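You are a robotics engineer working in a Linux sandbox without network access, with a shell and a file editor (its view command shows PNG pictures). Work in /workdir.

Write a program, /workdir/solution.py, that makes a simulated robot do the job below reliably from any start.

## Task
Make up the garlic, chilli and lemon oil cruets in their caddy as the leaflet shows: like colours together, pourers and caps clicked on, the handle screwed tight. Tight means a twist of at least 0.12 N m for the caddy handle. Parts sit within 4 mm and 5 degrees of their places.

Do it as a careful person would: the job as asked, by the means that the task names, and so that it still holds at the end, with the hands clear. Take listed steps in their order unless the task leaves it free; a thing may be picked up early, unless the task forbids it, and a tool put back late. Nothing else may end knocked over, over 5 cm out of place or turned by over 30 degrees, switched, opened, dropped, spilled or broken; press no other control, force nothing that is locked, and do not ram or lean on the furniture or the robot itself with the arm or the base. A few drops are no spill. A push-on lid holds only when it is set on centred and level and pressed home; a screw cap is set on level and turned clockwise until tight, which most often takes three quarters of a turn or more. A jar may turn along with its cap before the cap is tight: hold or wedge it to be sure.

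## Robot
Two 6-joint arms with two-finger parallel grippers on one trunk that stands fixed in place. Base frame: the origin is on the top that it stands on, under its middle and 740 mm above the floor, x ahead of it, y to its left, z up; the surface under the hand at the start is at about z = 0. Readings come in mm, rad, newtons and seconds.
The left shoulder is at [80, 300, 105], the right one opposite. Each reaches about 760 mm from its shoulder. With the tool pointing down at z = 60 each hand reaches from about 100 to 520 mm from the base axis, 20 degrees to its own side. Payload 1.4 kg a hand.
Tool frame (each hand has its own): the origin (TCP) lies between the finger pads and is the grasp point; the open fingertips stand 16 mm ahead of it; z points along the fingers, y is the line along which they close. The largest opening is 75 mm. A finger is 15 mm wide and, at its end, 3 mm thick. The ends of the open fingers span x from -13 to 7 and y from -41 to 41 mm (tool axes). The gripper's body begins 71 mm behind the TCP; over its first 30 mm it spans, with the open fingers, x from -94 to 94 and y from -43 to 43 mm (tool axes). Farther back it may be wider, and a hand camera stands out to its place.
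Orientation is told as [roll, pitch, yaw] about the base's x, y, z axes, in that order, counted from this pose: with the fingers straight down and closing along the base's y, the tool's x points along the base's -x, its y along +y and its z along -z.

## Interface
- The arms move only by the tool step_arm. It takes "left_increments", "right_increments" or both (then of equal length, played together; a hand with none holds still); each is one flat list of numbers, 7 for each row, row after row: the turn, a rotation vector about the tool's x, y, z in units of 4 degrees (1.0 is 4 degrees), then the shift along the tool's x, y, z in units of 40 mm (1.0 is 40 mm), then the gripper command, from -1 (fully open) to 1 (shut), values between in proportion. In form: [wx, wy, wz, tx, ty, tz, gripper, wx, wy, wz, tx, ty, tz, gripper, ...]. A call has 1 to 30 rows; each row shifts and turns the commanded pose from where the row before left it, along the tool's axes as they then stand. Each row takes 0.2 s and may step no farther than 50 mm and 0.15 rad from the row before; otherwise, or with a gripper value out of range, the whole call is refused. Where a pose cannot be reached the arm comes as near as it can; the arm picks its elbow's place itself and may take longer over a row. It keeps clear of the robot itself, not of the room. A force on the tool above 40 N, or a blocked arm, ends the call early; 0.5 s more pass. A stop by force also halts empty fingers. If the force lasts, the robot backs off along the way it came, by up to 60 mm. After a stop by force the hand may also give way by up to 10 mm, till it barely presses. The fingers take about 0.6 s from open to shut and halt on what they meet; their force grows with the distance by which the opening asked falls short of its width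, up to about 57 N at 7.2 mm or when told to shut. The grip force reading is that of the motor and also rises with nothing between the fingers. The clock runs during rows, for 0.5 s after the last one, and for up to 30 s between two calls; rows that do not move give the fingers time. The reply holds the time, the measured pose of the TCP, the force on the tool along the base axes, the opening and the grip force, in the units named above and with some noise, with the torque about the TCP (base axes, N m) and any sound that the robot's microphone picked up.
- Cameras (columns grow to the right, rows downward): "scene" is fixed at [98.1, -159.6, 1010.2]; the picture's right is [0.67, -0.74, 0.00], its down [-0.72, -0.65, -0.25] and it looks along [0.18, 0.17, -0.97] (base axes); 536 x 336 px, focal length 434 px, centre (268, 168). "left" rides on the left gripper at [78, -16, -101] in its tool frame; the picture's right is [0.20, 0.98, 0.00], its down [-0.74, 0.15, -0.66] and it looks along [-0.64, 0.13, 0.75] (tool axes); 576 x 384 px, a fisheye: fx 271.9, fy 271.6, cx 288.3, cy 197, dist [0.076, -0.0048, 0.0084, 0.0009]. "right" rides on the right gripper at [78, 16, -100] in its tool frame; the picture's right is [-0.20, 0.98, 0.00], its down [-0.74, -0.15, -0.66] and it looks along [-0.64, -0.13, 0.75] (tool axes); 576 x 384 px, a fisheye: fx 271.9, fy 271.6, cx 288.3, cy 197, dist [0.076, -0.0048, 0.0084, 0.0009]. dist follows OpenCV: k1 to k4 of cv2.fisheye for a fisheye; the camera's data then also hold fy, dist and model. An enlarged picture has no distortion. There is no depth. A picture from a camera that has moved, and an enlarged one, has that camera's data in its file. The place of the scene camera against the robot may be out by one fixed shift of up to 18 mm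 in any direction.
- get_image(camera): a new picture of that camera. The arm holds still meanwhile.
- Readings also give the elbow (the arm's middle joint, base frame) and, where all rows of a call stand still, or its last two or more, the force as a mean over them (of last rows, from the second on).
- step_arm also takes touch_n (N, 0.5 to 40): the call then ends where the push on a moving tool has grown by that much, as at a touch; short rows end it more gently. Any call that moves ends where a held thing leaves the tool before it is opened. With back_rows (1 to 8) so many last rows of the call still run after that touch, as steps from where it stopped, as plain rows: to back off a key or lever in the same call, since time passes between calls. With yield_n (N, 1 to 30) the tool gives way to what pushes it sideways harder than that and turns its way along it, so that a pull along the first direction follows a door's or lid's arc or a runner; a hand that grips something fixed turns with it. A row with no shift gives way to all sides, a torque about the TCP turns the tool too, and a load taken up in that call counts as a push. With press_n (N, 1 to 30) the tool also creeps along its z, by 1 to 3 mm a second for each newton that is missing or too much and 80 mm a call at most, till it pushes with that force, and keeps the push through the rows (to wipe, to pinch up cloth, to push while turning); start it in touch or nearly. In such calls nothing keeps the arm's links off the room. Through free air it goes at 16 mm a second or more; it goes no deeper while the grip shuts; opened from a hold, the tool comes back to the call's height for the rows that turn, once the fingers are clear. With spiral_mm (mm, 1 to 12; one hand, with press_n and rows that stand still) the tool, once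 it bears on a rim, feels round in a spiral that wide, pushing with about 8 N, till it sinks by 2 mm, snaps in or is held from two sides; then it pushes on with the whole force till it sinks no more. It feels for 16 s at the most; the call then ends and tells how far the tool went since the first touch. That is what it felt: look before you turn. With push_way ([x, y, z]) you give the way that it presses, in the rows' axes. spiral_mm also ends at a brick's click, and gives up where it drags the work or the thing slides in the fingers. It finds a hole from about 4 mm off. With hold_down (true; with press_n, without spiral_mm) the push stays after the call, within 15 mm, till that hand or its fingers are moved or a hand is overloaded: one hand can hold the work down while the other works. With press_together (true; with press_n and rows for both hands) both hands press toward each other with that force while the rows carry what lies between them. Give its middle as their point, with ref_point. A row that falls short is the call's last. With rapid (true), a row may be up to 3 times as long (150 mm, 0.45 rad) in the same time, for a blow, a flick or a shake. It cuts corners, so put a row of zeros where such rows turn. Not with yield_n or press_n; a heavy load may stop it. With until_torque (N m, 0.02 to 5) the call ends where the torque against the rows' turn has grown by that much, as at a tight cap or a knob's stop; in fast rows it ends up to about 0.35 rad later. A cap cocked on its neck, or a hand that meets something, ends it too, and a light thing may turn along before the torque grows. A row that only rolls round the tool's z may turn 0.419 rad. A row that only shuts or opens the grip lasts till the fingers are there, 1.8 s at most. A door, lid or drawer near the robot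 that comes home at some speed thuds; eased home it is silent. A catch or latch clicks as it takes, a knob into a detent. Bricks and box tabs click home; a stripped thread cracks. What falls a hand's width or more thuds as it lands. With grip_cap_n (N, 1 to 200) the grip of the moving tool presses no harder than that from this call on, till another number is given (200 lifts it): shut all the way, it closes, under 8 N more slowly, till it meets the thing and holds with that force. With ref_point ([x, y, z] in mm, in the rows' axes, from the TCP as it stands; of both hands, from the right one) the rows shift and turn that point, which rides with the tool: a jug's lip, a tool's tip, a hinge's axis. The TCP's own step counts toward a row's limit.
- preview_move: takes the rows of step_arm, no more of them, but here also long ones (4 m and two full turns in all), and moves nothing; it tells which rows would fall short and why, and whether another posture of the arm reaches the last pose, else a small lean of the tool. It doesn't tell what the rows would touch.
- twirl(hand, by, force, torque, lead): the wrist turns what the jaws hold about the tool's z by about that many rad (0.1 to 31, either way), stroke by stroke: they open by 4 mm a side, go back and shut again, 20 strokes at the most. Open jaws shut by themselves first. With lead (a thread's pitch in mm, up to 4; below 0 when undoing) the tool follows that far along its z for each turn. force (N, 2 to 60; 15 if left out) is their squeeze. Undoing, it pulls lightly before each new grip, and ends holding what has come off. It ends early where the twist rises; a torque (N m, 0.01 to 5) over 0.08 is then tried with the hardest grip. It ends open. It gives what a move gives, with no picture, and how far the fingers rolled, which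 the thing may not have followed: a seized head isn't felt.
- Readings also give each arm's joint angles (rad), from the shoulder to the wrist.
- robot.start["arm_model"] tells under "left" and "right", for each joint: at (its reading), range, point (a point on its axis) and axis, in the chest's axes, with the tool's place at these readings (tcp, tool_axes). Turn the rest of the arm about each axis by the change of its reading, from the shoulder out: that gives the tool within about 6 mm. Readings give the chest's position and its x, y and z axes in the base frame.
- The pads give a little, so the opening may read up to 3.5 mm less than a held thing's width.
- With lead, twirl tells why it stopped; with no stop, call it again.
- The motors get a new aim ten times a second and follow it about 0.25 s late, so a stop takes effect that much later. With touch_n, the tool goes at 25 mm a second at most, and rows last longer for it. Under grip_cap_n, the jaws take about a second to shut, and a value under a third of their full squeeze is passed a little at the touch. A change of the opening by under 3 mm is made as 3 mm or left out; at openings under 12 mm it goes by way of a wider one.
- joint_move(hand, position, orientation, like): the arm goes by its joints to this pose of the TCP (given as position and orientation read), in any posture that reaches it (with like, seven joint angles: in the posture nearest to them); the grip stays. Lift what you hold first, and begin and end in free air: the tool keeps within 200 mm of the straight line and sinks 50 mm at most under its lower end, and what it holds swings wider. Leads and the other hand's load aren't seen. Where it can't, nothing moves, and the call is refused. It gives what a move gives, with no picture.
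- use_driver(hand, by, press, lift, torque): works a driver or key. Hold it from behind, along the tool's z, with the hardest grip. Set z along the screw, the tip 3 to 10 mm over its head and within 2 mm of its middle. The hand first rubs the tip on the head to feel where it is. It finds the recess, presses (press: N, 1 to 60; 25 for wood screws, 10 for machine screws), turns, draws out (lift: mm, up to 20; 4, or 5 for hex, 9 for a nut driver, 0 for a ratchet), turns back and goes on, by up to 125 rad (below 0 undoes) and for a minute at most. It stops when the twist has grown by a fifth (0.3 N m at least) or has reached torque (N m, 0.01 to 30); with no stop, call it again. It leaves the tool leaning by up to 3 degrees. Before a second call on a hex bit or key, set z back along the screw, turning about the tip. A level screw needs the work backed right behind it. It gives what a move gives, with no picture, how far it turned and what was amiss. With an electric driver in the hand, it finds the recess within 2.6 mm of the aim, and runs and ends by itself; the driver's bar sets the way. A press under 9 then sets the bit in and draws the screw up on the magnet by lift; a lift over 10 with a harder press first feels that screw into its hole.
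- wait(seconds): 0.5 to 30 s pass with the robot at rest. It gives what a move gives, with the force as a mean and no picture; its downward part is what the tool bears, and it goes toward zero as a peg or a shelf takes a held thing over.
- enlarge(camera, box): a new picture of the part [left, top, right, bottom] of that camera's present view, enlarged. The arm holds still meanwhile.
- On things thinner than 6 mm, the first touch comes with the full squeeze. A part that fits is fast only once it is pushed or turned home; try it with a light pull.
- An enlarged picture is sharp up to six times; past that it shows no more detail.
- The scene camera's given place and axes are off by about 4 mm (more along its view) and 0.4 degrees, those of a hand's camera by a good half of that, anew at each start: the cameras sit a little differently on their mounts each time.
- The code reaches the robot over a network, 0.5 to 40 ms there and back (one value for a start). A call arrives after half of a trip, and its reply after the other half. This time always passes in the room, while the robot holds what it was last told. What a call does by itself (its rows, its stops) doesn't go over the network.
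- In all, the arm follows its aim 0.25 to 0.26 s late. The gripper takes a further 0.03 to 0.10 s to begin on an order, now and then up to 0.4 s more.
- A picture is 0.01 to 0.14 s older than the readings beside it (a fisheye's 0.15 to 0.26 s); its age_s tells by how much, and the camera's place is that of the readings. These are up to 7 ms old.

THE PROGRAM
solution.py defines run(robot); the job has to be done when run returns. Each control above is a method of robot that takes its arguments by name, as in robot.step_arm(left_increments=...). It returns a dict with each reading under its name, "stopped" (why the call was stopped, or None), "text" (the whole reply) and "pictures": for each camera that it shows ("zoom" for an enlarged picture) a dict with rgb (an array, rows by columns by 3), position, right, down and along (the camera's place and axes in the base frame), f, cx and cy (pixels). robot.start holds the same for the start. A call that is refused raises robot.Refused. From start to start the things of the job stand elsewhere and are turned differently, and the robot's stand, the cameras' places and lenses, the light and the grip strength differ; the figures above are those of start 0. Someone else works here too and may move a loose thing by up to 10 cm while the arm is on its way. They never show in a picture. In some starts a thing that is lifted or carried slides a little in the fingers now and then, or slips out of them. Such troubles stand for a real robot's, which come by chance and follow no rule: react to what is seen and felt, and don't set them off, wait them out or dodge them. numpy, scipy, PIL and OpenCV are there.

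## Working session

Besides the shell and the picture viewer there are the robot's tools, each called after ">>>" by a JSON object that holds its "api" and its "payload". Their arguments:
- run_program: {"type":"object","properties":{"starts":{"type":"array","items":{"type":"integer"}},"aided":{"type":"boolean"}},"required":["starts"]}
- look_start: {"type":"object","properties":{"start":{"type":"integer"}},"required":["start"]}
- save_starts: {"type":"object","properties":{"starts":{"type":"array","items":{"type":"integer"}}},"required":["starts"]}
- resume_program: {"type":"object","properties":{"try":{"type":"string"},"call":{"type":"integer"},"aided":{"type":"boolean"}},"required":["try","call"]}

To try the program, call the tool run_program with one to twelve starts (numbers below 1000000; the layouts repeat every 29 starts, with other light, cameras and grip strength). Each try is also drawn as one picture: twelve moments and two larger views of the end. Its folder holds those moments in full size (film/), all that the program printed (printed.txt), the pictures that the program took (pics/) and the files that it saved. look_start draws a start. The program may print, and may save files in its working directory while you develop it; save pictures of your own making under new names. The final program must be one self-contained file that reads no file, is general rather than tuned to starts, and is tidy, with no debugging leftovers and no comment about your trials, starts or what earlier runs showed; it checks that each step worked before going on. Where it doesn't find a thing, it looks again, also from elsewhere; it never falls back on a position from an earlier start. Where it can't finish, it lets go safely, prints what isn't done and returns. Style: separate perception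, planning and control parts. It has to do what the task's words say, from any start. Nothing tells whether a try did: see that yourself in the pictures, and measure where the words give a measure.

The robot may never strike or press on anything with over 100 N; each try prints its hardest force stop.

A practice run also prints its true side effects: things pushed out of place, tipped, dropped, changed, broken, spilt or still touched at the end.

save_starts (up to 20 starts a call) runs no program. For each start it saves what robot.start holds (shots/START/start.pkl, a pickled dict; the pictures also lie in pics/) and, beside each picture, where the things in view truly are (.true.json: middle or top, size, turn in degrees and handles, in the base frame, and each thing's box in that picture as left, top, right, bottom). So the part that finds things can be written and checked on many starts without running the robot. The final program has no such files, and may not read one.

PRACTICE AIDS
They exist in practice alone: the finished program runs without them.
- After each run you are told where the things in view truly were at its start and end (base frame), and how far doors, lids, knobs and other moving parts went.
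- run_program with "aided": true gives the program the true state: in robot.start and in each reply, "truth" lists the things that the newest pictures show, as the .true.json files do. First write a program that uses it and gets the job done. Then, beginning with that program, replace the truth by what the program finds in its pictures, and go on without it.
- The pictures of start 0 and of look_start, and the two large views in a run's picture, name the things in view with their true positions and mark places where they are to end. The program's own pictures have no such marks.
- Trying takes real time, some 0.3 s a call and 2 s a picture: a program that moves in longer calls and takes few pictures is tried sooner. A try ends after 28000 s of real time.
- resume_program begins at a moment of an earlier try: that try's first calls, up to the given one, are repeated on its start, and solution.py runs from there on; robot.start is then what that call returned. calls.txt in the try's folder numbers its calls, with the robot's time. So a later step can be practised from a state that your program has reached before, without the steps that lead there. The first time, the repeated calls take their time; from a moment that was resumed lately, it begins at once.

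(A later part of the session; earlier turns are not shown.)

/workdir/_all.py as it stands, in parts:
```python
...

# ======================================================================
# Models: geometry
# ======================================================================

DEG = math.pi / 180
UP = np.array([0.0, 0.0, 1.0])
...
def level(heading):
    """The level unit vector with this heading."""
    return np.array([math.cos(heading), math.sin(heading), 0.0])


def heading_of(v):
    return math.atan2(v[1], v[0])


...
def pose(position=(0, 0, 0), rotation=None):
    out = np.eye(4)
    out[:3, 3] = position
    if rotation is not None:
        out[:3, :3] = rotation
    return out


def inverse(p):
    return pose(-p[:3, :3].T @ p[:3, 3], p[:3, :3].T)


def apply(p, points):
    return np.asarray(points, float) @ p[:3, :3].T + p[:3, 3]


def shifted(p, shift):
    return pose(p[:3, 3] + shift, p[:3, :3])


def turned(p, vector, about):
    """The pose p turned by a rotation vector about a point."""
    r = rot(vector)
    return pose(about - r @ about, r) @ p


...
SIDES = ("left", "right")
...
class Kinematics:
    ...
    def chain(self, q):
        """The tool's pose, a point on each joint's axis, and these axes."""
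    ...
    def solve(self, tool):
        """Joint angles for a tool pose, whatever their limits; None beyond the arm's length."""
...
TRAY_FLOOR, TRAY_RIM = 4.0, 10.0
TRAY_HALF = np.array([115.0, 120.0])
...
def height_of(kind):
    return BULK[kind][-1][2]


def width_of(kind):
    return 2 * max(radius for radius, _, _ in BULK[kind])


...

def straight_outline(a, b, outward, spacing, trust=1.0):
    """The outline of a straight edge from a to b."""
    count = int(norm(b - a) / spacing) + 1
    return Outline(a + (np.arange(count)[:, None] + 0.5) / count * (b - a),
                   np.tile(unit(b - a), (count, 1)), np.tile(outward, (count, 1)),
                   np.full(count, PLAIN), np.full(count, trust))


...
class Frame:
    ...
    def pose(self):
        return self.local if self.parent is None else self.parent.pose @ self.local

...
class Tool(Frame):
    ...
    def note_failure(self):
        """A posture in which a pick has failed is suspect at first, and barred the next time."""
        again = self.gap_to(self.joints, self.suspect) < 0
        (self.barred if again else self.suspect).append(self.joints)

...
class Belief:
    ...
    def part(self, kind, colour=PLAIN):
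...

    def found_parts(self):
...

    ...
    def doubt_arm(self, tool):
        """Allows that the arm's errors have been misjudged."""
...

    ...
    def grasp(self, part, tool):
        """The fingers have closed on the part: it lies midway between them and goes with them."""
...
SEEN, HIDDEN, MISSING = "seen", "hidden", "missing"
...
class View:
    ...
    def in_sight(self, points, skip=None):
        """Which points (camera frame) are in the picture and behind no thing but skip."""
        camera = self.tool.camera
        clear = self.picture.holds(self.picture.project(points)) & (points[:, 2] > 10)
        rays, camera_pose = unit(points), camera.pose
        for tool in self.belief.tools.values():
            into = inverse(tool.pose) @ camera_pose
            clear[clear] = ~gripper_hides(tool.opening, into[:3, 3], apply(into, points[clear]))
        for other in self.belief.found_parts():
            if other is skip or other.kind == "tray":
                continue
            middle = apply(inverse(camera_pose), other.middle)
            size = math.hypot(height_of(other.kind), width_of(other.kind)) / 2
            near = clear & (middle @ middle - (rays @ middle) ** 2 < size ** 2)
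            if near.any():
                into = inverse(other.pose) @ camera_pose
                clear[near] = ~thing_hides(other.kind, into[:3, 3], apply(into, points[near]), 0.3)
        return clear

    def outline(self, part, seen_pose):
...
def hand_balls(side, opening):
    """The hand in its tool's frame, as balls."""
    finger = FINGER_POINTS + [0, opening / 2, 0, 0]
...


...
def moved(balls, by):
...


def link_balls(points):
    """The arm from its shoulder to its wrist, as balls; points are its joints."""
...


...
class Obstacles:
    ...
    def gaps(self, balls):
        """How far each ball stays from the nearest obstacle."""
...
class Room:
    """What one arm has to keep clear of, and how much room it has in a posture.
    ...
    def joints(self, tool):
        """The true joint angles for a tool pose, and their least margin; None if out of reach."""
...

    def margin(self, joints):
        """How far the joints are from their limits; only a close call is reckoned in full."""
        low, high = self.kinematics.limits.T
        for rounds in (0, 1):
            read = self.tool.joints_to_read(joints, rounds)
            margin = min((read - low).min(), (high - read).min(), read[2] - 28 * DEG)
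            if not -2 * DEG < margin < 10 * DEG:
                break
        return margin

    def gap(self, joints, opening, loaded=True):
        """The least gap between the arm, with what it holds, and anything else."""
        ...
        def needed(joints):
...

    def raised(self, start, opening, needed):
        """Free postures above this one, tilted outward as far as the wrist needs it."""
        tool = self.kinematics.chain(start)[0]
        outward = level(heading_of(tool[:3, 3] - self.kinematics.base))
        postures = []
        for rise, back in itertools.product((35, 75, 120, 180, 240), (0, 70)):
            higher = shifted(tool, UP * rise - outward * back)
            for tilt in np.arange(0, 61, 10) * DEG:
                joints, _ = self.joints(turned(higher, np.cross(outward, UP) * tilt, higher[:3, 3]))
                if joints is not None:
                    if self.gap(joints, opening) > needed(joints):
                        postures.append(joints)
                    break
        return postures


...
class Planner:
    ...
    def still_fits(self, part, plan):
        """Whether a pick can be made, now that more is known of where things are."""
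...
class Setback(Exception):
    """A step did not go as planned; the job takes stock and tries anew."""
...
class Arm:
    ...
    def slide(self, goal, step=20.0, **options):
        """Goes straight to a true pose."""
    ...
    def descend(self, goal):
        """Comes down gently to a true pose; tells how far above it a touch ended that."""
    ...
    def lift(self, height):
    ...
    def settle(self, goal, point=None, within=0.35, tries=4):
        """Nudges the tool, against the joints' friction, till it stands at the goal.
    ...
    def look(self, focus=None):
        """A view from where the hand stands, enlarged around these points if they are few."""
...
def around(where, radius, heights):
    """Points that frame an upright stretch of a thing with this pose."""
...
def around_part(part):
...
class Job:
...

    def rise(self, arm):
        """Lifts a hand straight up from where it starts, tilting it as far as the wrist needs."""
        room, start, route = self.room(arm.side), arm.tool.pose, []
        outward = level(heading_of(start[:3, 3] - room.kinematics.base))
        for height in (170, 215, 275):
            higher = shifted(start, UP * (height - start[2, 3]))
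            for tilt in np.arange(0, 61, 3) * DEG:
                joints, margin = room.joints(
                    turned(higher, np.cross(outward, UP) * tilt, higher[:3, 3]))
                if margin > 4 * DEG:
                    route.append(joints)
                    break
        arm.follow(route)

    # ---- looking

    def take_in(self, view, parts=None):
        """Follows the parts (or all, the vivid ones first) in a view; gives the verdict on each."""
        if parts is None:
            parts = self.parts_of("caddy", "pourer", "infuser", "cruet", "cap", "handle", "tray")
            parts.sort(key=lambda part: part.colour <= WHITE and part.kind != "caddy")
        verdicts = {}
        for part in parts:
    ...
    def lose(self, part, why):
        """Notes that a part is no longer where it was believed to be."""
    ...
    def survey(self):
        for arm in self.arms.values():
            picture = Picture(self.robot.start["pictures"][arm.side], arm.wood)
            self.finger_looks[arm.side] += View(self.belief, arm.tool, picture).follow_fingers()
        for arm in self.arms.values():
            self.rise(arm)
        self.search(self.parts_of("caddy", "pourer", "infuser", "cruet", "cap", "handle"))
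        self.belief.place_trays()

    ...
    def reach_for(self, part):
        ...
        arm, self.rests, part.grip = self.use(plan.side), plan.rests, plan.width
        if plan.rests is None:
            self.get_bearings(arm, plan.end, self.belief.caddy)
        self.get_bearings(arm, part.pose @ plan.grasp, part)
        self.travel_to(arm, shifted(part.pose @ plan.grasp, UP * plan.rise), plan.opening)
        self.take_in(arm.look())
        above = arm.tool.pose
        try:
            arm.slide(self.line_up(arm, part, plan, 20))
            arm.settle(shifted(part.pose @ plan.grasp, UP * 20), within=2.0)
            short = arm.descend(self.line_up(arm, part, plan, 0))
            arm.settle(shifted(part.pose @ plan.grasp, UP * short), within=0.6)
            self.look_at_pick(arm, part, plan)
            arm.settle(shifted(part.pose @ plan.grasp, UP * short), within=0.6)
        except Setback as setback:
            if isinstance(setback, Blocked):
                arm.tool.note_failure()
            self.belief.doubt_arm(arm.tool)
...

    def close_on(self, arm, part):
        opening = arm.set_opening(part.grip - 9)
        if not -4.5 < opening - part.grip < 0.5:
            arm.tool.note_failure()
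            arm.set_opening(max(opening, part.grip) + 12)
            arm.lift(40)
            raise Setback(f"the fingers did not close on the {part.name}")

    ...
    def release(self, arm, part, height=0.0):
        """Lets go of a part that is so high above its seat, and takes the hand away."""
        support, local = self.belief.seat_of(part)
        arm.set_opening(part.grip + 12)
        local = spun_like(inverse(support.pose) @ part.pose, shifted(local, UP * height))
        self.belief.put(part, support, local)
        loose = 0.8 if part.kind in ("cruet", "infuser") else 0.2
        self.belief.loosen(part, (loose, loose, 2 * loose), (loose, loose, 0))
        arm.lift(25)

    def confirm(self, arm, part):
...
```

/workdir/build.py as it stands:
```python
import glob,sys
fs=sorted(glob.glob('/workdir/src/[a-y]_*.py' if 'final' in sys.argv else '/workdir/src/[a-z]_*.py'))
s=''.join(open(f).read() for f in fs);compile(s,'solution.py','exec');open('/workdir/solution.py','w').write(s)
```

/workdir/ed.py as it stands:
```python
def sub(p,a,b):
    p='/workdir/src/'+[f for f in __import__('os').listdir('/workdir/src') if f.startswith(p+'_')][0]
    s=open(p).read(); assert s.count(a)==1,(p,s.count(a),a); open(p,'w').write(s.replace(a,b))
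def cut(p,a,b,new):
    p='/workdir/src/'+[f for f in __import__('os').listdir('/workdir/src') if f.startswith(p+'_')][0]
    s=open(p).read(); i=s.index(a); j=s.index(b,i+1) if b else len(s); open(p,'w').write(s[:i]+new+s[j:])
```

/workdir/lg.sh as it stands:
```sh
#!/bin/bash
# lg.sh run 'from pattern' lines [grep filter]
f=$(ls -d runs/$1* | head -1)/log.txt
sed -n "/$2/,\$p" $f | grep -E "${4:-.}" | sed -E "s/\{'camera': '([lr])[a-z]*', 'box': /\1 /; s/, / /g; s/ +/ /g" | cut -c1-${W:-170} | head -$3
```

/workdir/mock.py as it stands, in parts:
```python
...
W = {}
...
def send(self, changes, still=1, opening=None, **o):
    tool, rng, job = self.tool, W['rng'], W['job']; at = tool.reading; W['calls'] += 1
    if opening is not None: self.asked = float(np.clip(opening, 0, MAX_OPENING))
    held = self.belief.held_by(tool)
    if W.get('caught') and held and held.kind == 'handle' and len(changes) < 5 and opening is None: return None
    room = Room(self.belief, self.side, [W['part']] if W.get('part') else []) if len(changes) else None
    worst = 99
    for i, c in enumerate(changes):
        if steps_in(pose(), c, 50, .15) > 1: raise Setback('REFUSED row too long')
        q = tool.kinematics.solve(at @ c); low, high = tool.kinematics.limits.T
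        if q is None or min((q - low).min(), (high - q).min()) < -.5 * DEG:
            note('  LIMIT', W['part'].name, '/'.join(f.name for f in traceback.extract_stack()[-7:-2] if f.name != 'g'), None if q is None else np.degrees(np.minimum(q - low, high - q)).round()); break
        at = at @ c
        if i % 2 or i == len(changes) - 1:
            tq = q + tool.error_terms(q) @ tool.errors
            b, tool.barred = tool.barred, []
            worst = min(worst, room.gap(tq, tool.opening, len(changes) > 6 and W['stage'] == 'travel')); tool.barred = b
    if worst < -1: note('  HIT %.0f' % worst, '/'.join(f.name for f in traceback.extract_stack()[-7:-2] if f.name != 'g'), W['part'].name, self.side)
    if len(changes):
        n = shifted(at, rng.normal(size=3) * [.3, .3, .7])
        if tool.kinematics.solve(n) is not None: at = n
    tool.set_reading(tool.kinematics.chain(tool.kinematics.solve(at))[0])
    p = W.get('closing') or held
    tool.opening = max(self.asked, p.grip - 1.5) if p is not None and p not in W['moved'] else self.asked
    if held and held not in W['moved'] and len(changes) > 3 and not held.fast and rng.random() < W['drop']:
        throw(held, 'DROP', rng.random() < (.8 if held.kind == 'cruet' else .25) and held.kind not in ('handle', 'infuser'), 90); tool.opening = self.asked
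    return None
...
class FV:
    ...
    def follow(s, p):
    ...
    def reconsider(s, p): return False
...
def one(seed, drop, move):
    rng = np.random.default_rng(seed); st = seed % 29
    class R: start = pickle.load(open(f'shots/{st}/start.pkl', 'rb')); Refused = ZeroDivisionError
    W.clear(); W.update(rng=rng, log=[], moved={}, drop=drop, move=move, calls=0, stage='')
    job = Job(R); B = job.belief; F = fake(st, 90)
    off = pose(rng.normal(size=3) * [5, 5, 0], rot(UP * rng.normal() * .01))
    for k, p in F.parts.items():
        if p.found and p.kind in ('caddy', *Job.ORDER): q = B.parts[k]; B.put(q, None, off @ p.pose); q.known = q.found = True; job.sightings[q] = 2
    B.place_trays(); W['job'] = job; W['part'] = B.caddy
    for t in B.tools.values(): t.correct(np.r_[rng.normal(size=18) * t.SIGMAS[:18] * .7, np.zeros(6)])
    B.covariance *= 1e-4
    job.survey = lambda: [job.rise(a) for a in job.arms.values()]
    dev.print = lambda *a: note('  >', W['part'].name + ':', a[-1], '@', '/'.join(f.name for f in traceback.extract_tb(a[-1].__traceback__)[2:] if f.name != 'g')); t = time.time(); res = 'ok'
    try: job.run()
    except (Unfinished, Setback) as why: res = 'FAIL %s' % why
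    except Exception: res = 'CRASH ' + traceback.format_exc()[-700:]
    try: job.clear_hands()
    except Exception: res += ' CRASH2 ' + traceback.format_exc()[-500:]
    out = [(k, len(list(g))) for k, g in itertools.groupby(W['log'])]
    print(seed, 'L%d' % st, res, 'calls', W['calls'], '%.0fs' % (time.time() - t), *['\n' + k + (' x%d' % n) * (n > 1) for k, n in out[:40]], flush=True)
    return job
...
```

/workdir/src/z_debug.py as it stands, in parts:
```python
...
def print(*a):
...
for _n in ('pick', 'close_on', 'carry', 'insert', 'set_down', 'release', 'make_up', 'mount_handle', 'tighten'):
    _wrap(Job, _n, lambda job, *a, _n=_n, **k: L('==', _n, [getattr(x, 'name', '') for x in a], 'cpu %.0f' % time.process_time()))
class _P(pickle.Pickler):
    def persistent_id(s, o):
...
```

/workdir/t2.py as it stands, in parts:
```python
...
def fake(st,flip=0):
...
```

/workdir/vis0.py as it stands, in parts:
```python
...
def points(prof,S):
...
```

View /workdir/m.png

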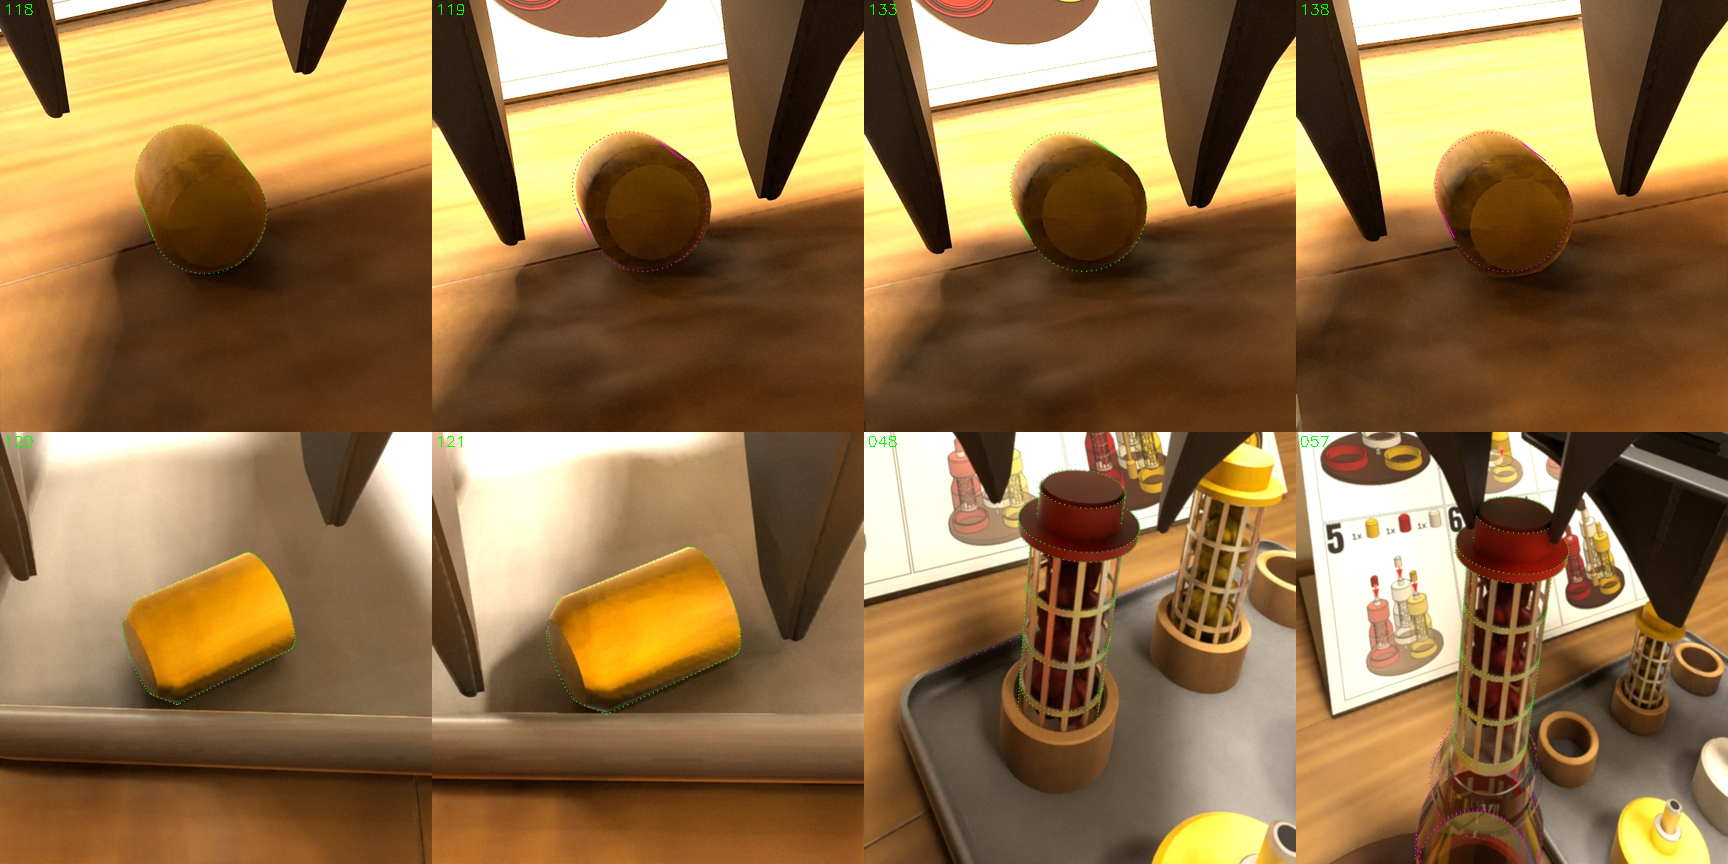

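```bash
cd /workdir && python3 - <<'E'
import re,glob
for f in sorted(glob.glob('runs/0[23]*/log.txt')):
    L=open(f).read().split('\n')
    for i,l in enumerate(L):
        if 'WAY True' in l:
            j=max(k for k in range(i) if ' PIC ' in L[k]); was=re.sub(r' +',' ',L[j+1])
            m=re.match(r' ?(\w+ ?\w*) (seen|hidden|missing) (m\S+ t\S+)',was)
            k=max(k for k in range(i) if L[k].startswith('PLAN')); n=sum(' PIC ' in x and 'box' in x for x in L[k:i])
            nxt=next((x for x in L[i+2:] if x.startswith('== carry') or 'Trying' in x),'')
            print(f[5:17],m and m.groups(),'look',n,'->',re.findall(r'm\S+ t\S+',l)[-1],'| next:',nxt[-45:] if 'Trying' in nxt else 'picked')
E
```

```text
028_start130 ('white cap', 'missing', 'm0.37 t1.0') look 1 -> m0.92 t1.3 | next: : the white cap lies otherwise than it seemed
028_start141 ('white cap', 'seen', 'm0.58 t0.8') look 1 -> m0.93 t1.1 | next: : the white cap lies otherwise than it seemed
031_start228 ('yellow cap', 'seen', 'm0.69 t0.8') look 1 -> m0.95 t1.0 | next:  the yellow cap lies otherwise than it seemed
031_start236 ('yellow cap', 'seen', 'm0.95 t1.0') look 1 -> m0.95 t1.0 | next:  the yellow cap lies otherwise than it seemed
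031_start246 ('white cap', 'seen', 'm0.58 t0.6') look 1 -> m0.94 t0.9 | next: : the white cap lies otherwise than it seemed
031_start246 ('yellow cap', 'seen', 'm0.77 t0.8') look 1 -> m0.96 t1.0 | next:  the yellow cap lies otherwise than it seemed
034_start203 ('white cap', 'seen', 'm0.55 t0.7') look 1 -> m0.93 t0.7 | next: : the white cap lies otherwise than it seemed
034_start204 ('white cap', 'missing', 'm0.21 t0.4') look 1 -> m0.90 t0.4 | next: : the white cap lies otherwise than it seemed
034_start204 ('yellow cap', 'seen', 'm0.95 t0.9') look 1 -> m0.95 t0.9 | next:  the yellow cap lies otherwise than it seemed
034_start206 ('yellow cap', 'seen', 'm0.78 t0.9') look 1 -> m0.95 t1.0 | next:  the yellow cap lies otherwise than it seemed
034_start206 ('yellow cap', 'seen', 'm0.59 t0.4') look 2 -> m0.74 t0.9 | next:  the yellow cap lies otherwise than it seemed
034_start206 ('yellow cap', 'missing', 'm0.11 t0.1') look 1 -> m0.88 t1.0 | next:  the yellow cap lies otherwise than it seemed
034_start206 ('yellow cap', 'seen', 'm0.84 t1.0') look 1 -> m0.95 t0.9 | next:  the yellow cap lies otherwise than it seemed
034_start209 ('white cap', 'seen', 'm0.65 t0.5') look 1 -> m0.92 t0.5 | next: : the white cap lies otherwise than it seemed
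034_start209 ('yellow cap', 'missing', 'm0.25 t0.6') look 1 -> m0.98 t1.0 | next:  the yellow cap lies otherwise than it seemed
034_start209 ('yellow cap', 'seen', 'm0.55 t0.2') look 3 -> m0.68 t0.8 | next:  the yellow cap lies otherwise than it seemed
034_start211 ('yellow cap', 'seen', 'm0.73 t0.9') look 1 -> m0.91 t0.9 | next:  the yellow cap lies otherwise than it seemed
034_start213 ('yellow cap', 'seen', 'm0.59 t0.4') look 3 -> m0.69 t0.9 | next:  the yellow cap lies otherwise than it seemed
```

```bash
cd /workdir && W=150 ./lg.sh 034_start213 "^#178 " 44 | grep -v "white\|yellow\|tray\|cap \|pourer\|handle\|cruet\|caddy"
```

```text
#178 step l n=2 t=257.4 p=[389.8 -76.7 116.1] F=[0.5 -0.6 0.9] M=[-0.01 -0.01 0.03] w=46.1 
#179 step l n=2 t=258.3 p=[389.9 -76.8 115.6] F=[0.7 -1.7 1.6] M=[0.05 0.01 -0.01] w=46.1 
#180 step l n=2 t=259.2 p=[388.8 -76.8 112.9] F=[0.2 -1.3 0.6] M=[0.03 -0.01 0.06] w=46.1 
#181 PIC 48 l [185 0 390 205]}
 red infuser seen m0.72 t0.5 s1 v0.93 b2.0; d [-0.99 -1.01 0.55] at [397. -79.5 53.2] lean 0.2 
#182 step l n=2 t=260.5 p=[388.9 -76.8 112.9] F=[-1.0 0.6 0.0] M=[0.02 -0.04 -0.01] w=46.1 
#183 step l n=2 t=261.4 p=[390.0 -78.3 114.6] F=[-3.0 3.0 -1.2] M=[-0.02 -0.01 -0.01] w=46.1 
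#184 step l n=2 t=262.4 p=[388.7 -78.4 112.8] F=[-1.9 4.5 -1.6] M=[-0.05 -0.05 -0.03] w=46.1 
#185 step l n=2 t=263.3 p=[387.8 -76.4 110.8] F=[1.3 -0.5 0.5] M=[0.03 0.01 -0.01] w=46.1 
== close_on ['' 'red infuser'] cpu 49
#186 step l n=3 t=265.0 p=[384.8 -72.9 113.2] F=[-1.16 1.56 -0.18] M=[-0.04 -0.06 0.0] w=15.6 stopped in row 1 (left hand): the held thing left the to
#187 step l n=3 t=266.3 p=[384.7 -73.0 113.5] F=[-1.3 1.35 -0.75] M=[0.04 0.01 0.02] w=36.7 
#188 step l n=5 t=267.8 p=[386.1 -73.6 154.0] F=[-1.6 1.1 -0.6] M=[0.0 -0.02 -0.02] w=36.7 
PRINT #188 Trying again: the fingers did not close on the red infuser
== pick ['red infuser'] cpu 49
PLAN red infuser ('left' 'cost 1.6 tilt 30 open 46' 'gap' 3.0 'w' 25 None)
 REACH left red infuser 1.4
#189 step l n=5 t=270.2 p=[387.9 -77.0 159.2] F=[-0.98 1.24 -0.68] M=[-0.01 -0.01 -0.02] w=45.7 
#190 PIC 49 {'camera': 'left'}
 red infuser seen m0.69 t0.7 s0 v0.93 b0.7; m0.71 t0.7 s0 v0.93 b5.0; d [0.11 0.36 0.23] at [397.1 -79.5 53.2] lean 0.2 
#191 PIC 50 l [217 0 372 155]}
 red infuser seen m0.87 t0.9 s1 v0.94 b0.1; d [0.07 0.06 0.07] at [397.1 -79.6 53.2] lean 0.2 
#192 step l n=3 t=272.0 p=[389.6 -76.9 130.9] F=[0.6 -2.0 0.6] M=[0.05 0.02 0.04] w=45.7 
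#193 PIC 51 l [192 0 383 191]}
 red infuser seen m0.82 t0.7 s1 v0.93 b1.7; d [1.06 0.26 0.33] at [397.1 -79.6 53.2] lean 0.3 
#194 step l n=3 t=273.8 p=[389.2 -78.3 114.4] F=[1.4 -1.5 0.9] M=[0.04 -0.03 -0.02] w=45.7 {'touch_n': 12} 
#195 step l n=2 t=274.7 p=[389.7 -77.5 113.8] F=[1.3 -2.0 0.1] M=[0.04 -0.01 0.04] w=45.7 
#196 PIC 52 l [185 0 390 205]}
 red infuser seen m0.69 t0.5 s0 v0.93 b1.7; m0.72 t0.5 s0 v0.93 b5.2; d [0.42 0.08 0.45] at [397.1 -79.6 53.2] lean 0.3 
#197 step l n=2 t=276.1 p=[389.7 -76.2 113.9] F=[-1.5 1.2 -1.0] M=[-0.1 -0.01 0.04] w=45.7 
#198 step l n=2 t=277.0 p=[389.6 -76.3 114.0] F=[0.0 -1.8 -0.3] M=[0.04 0.0 0.01] w=45.7 
#199 step l n=2 t=277.9 p=[390.1 -76.6 114.8] F=[-1.1 1.0 -0.8] M=[-0.01 -0.01 0.04] w=45.7 
== close_on ['' 'red infuser'] cpu 51
#200 step l n=3 t=279.2 p=[390.3 -76.5 115.2] F=[1.6 -2.42 0.67] M=[0.03 0.04 0.01] w=23.3 
#201 step l n=4 t=280.6 p=[390.3 -76.4 146.6] F=[-1.2 2.2 -1.7] M=[0.01 -0.04 0.01] w=23.3 
```

```bash
cd /workdir && python3 - <<'E'
from ed import *
# rim as an occluder
sub('b','''def straight_outline(a, b, outward''','''def rim_hides(eye, points):
    """Which points lie behind the tray's rim; all in the tray's frame."""
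    shares = np.clip((TRAY_RIM - points[:, 2:]) / np.maximum(eye[2] - points[:, 2:], 1), 0, 1)
    within, crosses_within = (np.all(np.abs(each[:, :2]) < TRAY_HALF - 2, axis=1)
                              for each in (points, points + shares * (eye - points)))
    return within != crosses_within


def straight_outline(a, b, outward''')
sub('d','''        for other in self.belief.found_parts():
            if other is skip or other.kind == "tray":
                continue
            middle = apply(inverse(camera_pose), other.middle)
            size = math.hypot(height_of(other.kind), width_of(other.kind)) / 2
            near = clear & (middle @ middle - (rays @ middle) ** 2 < size ** 2)
            if near.any():
                into = inverse(other.pose) @ camera_pose
                clear[near]''','''        for other in self.belief.found_parts():
            if other is skip:
                continue
            into = inverse(other.pose) @ camera_pose
            middle = apply(inverse(camera_pose), other.middle)
            size = math.hypot(height_of(other.kind), width_of(other.kind)) / 2
            near = clear & (middle @ middle - (rays @ middle) ** 2 < size ** 2)
            if other.kind == "tray":
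                clear &= ~rim_hides(into[:3, 3], apply(into, points))
            elif near.any():
                clear[near]''')
# looks at a pick
cut('g','''        try:
            arm.slide(self.line_up(arm, part, plan, 20))''','''    def close_on(''','''        try:
            self.look_at_pick(arm, part, plan, first=True)
            arm.slide(self.line_up(arm, part.pose @ plan.grasp, 20))
            arm.settle(shifted(part.pose @ plan.grasp, UP * 20), within=2.0)
            self.look_at_pick(arm, part, plan)
            short = arm.descend(self.line_up(arm, part.pose @ plan.grasp, 0))
            arm.settle(shifted(part.pose @ plan.grasp, UP * short), within=0.6)
            self.look_at_pick(arm, part, plan)
            arm.settle(shifted(part.pose @ plan.grasp, UP * short), within=0.6)
        except Setback as setback:
            if isinstance(setback, Blocked) or not part.found:
                arm.tool.note_failure()
            self.belief.doubt_arm(arm.tool)
            arm.lift(above[2, 3] - arm.tool.pose[2, 3])
            raise
        return arm

    @staticmethod
    def line_up(arm, grasp, rise):
        """Brings the hand right over its grasp; gives the pose so high above that."""
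        arm.settle(shifted(grasp, UP * (arm.tool.pose[2, 3] - grasp[2, 3])), within=2.0)
        return shifted(grasp, UP * rise)

    def look_at_pick(self, arm, part, plan, first=False):
        """The first look has to show the part; later on, it is dim in the hand's shadow."""
        focus = around_part(part)
        if part.kind == "handle":
            focus = around(part.pose, 20, (120, height_of(part.kind)))
        view = arm.look(focus)
        verdict = self.take_in(view, [part, self.belief.tray])[part]
        unsure = part.disturbed or part.rested or not part.upright
        if first and part.parent is None and unsure and view.reconsider(part):
            raise Setback(f"the {part.name} lies otherwise than it seemed")
        if verdict == MISSING or first and verdict == HIDDEN:
            self.lose(part, "is not where it was")
        if not self.planner.still_fits(part, plan):
            raise Setback(f"the {part.name} needs another grasp")

''')
E
cat > t53.py <<'E'
from mock import *
import mock
for seed in (43,55,31,86,54):
    rng=np.random.default_rng(seed); st=seed%29
    B=fake(st,90)
    for side in SIDES:
        room=Room(B,side); t=B.tools[side]; out=[]
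        for up in (0,20,40,80):
            tool=shifted(t.pose,UP*up); hb=moved(hand_balls(side,75),tool); q=t.kinematics.solve(tool)
            g=room.things.gaps(np.vstack([hb,link_balls(t.kinematics.chain(q)[1])])); i=g.argmin()
            out.append((up,round(g.min()),int(i),round(room.gap(q,75))))
        print(st,side,t.pose[:3,3].round(),out,len(hb))
E
python3 t53.py
```

```text
14 left [399. 297. 111.] [(0, 29, 110, 29), (20, 31, 110, 31), (40, 32, 241, 32), (80, 37, 73, 35)] 264
14 right [ 398. -297.  120.] [(0, -13, 212, -13), (20, -13, 214, -13), (40, -8, 242, -8), (80, -3, 248, -3)] 264
26 left [397. 298. 123.] [(0, 17, 262, 17), (20, 29, 263, 29), (40, 36, 240, 36), (80, 39, 10, 23)] 264
26 right [ 397. -298.  116.] [(0, -13, 212, -13), (20, -13, 217, -13), (40, -8, 242, -8), (80, -3, 248, -3)] 264
2 left [399. 297. 126.] [(0, 42, 265, 42), (20, 42, 265, 42), (40, 41, 265, 41), (80, 36, 265, 20)] 264
2 right [ 397. -297.  120.] [(0, -13, 212, -13), (20, -12, 212, -12), (40, -8, 242, -8), (80, -2, 242, -2)] 264
28 left [396. 298. 118.] [(0, -14, 263, -14), (20, 4, 263, 4), (40, 23, 263, 23), (80, 46, 124, 26)] 264
28 right [ 398. -297.  125.] [(0, -13, 212, -13), (20, -12, 212, -12), (40, -8, 242, -8), (80, -2, 242, -2)] 264
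25 left [395. 298. 119.] [(0, 30, 241, 30), (20, 30, 241, 30), (40, 31, 241, 31), (80, 36, 59, 26)] 264
25 right [ 399. -297.  114.] [(0, -13, 212, -13), (20, -13, 212, -13), (40, -9, 212, -9), (80, -5, 242, -5)] 264
```

```bash
cd /workdir && python3 - <<'E'
from ed import *
cut('e','''    def raised(self, start, opening, needed):''','''

# ======================================================================
# Planning: grasps and views''','''    def raised(self, start, opening, needed):
        """Free postures above this one."""
        tool = self.kinematics.chain(start)[0]
        outward = level(heading_of(tool[:3, 3] - self.kinematics.base))
        postures = (self.tilted(shifted(tool, UP * rise - outward * back), 10 * DEG)
                    for rise in (35, 75, 120, 180, 240) for back in (0, 70))
        return [q for q in postures if q is not None and self.gap(q, opening) > needed(q)]
''')
sub('e','''    def margin(self, joints):''','''    def tilted(self, tool, step):
        """The posture for a tool pose, tilted outward as far as the wrist needs it, or None."""
        axis = np.cross(level(heading_of(tool[:3, 3] - self.kinematics.base)), UP)
        postures = (self.joints(turned(tool, axis * tilt, tool[:3, 3]))[0]
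                    for tilt in np.arange(0, 61 * DEG, step))
        return next((joints for joints in postures if joints is not None), None)

    def margin(self, joints):''')
cut('g','''    def rise(self, arm):''','''    # ---- looking''','''    def rise(self, arm, *heights):
        """Lifts a hand straight up through these heights, tilting it as far as the wrist needs."""
        room, start = self.room(arm.side), arm.tool.pose
        route = [room.tilted(shifted(start, UP * (z - start[2, 3])), 2 * DEG) for z in heights]
        arm.follow([joints for joints in route if joints is not None] or [arm.tool.joints])

''')
sub('g','''            self.rise(arm)
''','''            self.rise(arm, 170, 215, 275)
''')
sub('g','''        arm.lift(25)
''','''        self.rise(arm, arm.tool.pose[2, 3] + 25)
''')
s=open('mock.py').read().replace("job.rise(a)","job.rise(a,170,215,275)").replace("if worst < -1:","if worst < -1 and W['part'].kind != 'caddy':")
open('mock.py','w').write(s)
s=open('src/z_debug.py').read().replace("'cpu %.0f' % time.process_time())\n","'cpu %.0f' % time.process_time(), 'MB', __import__('resource').getrusage(0).ru_maxrss // 1024)\n") 
if 'ru_maxrss' not in s: s=s.rstrip()[:-1]+", 'MB', __import__('resource').getrusage(0).ru_maxrss // 1024)\n"
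open('src/z_debug.py','w').write(s)
E
tail -3 src/z_debug.py; sed -n 1,58p src/z_debug.py; export OMP_NUM_THREADS=1 OPENBLAS_NUM_THREADS=1; (/usr/bin/time -f %MKB python3 mock.py "[35,58,60]" 0 0.1 > m_a.log 2>&1 &  python3 mock.py "[78,62,65,22]" 0 0.1 > m_b.log 2>&1; wait); cat m_a.log m_b.log | cut -c1-170
```

```text
        print(traceback.format_exc()[-900:])
    _flush_view()
    print('calls', _N['call'], 'pics', _N['pic'], 'cpu %.0f' % time.process_time(), 'MB', __import__('resource').getrusage(0).ru_maxrss // 1024)


# ---------------- debug (not in the final program)
import json, os, pickle, sys, time, traceback
cv2.setNumThreads(1)
np.set_printoptions(precision=2, suppress=True, linewidth=200)
CFG = json.load(open('/workdir/cfg.json'))
_LOG = open('log.txt', 'w'); _N = {'call': 0, 'pic': 0, 'view': None, 'rgb': None, 't': 0, 'truth': {}}
TN={'white cruet':'garlic oil cruet','red cruet':'chilli oil cruet','yellow cruet':'lemon oil cruet','white infuser':'garlic infuser','red infuser':'chilli infuser','yellow infuser':'lemon infuser','caddy':'cruet caddy','handle':'caddy handle','tray':'pourer tray',**{c+' pourer':c+' pourer' for c in('white','red','yellow')},**{c+' cap':c+' spout cap' for c in('white','red','yellow')}}
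def L(*a):
    _LOG.write(' '.join(str(x) for x in a) + '\n'); _LOG.flush()
_print = print
def print(*a):
    _print(*a); L('PRINT', '#%d' % _N['call'], *a)
os.makedirs('ov', exist_ok=True); _REC = open('rec.pkl', 'wb'); _SNAP = open('snap.pkl', 'wb')
class Proxy:
    def __init__(s, r):
        _N['truth'].update({t['name']: t for t in r.start.get('truth') or [] if isinstance(t, dict)}); s._r = r; s.start = r.start; s.Refused = r.Refused; pickle.dump(('start', None, r.start), _REC)
    def __getattr__(s, name):
        def call(**k):
            if name in ('get_image', 'enlarge'): _flush_view()
            rep = getattr(s._r, name)(**k); _N['call'] += 1
            pickle.dump((name, k, rep), _REC); _REC.flush()
            for t in rep.get('truth') or []:
                if isinstance(t, dict): _N['truth'][t['name']] = t
            if name in ('get_image', 'enlarge'):
                _N['pic'] += 1; _N['rgb'] = next(iter(rep['pictures'].values()))['rgb']
                L(f"#{_N['call']} PIC {_N['pic']}", k)
            elif 't' in rep:
                side = _N['side'] = k.get('hand') or ('left' if 'left_increments' in k else 'right' if 'right_increments' in k else _N.get('side', 'left'))
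                o = {a: b for a, b in k.items() if 'increments' not in a and a != 'push_way'}
                extra = [l for l in rep['text'].split('\n') if 'reach' in l or not l.startswith(('t:', 'left', 'right', 'chest', 'truth'))]
                L(f"#{_N['call']} {name[:4]} {side[0]} n={len(k.get(side + '_increments', [])) // 7} t={rep['t']} p={rep[side + '_position']} F={rep.get(side + '_mean force', rep[side + '_ft_force'])} M={rep[side + '_torque']} w={rep[side + '_width']}", o or '', rep['stopped'] or '', ' | '.join(extra)[:300])
            else: L(f"#{_N['call']} {name}", rep['text'][:500])
            return rep
        return call
def _flush_view():
    v = _N['view']
    if v is None or 'marks' not in v.__dict__: return
    pickle.dump((_N['pic'], v.snap()), _SNAP); _SNAP.flush()
    k = 1.5; rgb = _N['rgb']
    im = cv2.resize(np.clip(rgb[..., ::-1] * min(2.5, 120 / np.mean(rgb[..., 1])), 0, 255).astype(np.uint8), None, fx=k, fy=k, interpolation=cv2.INTER_CUBIC)
    for uv, col in v.marks:
        for u in (uv + .5) * k: cv2.circle(im, tuple(int(x) for x in np.round(u * 4 - 2)), 3, col, -1, shift=2)
    cv2.imwrite(f"ov/{_N['pic']:03d}.jpg", im[::-1, ::-1], [1, 88]); _N['view'] = None
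def _wrap(cls, name, before=None, after=None):
    f = getattr(cls, name)
    def g(*a, **k):
        if before: before(*a, **k)
        r = f(*a, **k)
        if after: after(r, *a, **k)
        return r
    setattr(cls, name, g)
_FITS = []
def _look(r, arm, *a, **k):
    _N['view'] = r; r.marks = []; r.state = None
    def keep():
        r.state = dict(side=arm.side, camera=r.tool.camera.pose, tool=r.tool.pose, reading=r.tool.reading, opening=r.tool.opening, wood=arm.wood, parts={p.name: p.pose for p in r.belief.found_parts()})
bash: line 340: /usr/bin/time: No such file or directory
78 L20 ok calls 381 49s 
  MOVE red cruet [352. 373.   4.] up 
  > red cruet: the red cruet is not where it was @ pick/reach_for/look_at_pick/lose 
  MOVE white cap [278. -44.   4.] up 
  > white cap: the white cap is not where it was @ pick/reach_for/look_at_pick/lose 
  plan yellow cap 4s ('right', 4.5, 3.0, 0)
62 L4 ok calls 384 43s 
  > red cap: the red cap did not click @ carry/insert/misfit 
  plan yellow cap 3s ('left', 3.7, 3.0, 0) 
  HIT -3 get_bearings/look_out/travel/follow yellow cap left 
  > yellow cap: the yellow cap did not click @ carry/insert/misfit
65 L7 ok calls 378 80s 
  MOVE yellow cruet [239. 285.   4.] up 
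  > yellow cruet: the yellow cruet is not where it was @ pick/reach_for/look_at_pick/lose 
  MOVE yellow cap [ 251. -249.    4.] lying -51 
  plan yellow cap 32s ('right', 3.2, 3.0, 90) 
  > yellow cap: the yellow cap is not where it was @ pick/reach_for/look_at_pick/lose 
  plan yellow cap 2s ('right', 2.9, 3.0, 0)
22 L22 ok calls 396 80s 
  MOVE red cap [ 268. -406.    4.] up 
  > red cap: the red cap is not where it was @ pick/reach_for/look_at_pick/lose 
  plan yellow cap 28s ('right', 10.7, 3.0, 90) 
  plan yellow cap 3s ('right', 4.1, 3.0, 0)
```

```bash
cd /workdir && cat cfg.json && ls && python3 build.py && wc -l src/*.py solution.py && free -m
```

```text
{}
__pycache__
_all.py
build.py
cal0.pkl
cal0.py
cal1.pkl
cal1.py
cal2.py
cfg.json
colstat.py
dev.py
e1.py
e10.py
e11.py
e12.py
e13.py
e2.py
e3.py
e4.py
e5.py
e6.py
e7.py
e8.py
e9.py
ed.py
exp_drop.py
fingercal.py
kin.py
lg.sh
m.png
m_a.log
m_b.log
mock.py
mock1.log
mont.py
pics
rect.py
rig.py
runs
shots
showlog.py
solution.py
src
src_bak3
src_bak4
src_bak5
src_bak6
src_bak7
src_bak8
src_bak9
start0
summ.sh
t1.py
t10.py
t11.py
t12.py
t13.py
t14.py
t15.py
t16.py
t17.py
t18.py
t19.py
t2.py
t20.py
t21.py
t22.py
t23.py
t24.py
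t25.py
t26.py
t27.py
t28.py
t29.py
t3.py
t30.py
t31.py
t32.py
t33.py
t34.py
t35.py
t36.py
t37.py
t38.py
t39.py
t4.py
t40.py
t41.py
t42.py
t43.py
t44.py
t45.py
t46.py
t47.py
t48.py
t49.py
t5.py
t50.py
t51.py
t52.py
t53.py
t6.py
t7.py
t8.py
t9.py
traycal.py
truth.py
unroll.py
view
vis0.py
   394 src/a_model.py
   392 src/b_see.py
   338 src/c_belief.py
   397 src/d_eyes.py
   649 src/e_plan.py
   197 src/f_control.py
   589 src/g_job.py
   121 src/z_debug.py
  3077 solution.py
  6154 total
               total        used        free      shared  buff/cache   available
Mem:            3984         327        3727          13         107        3657
Swap:              0           0           0
```

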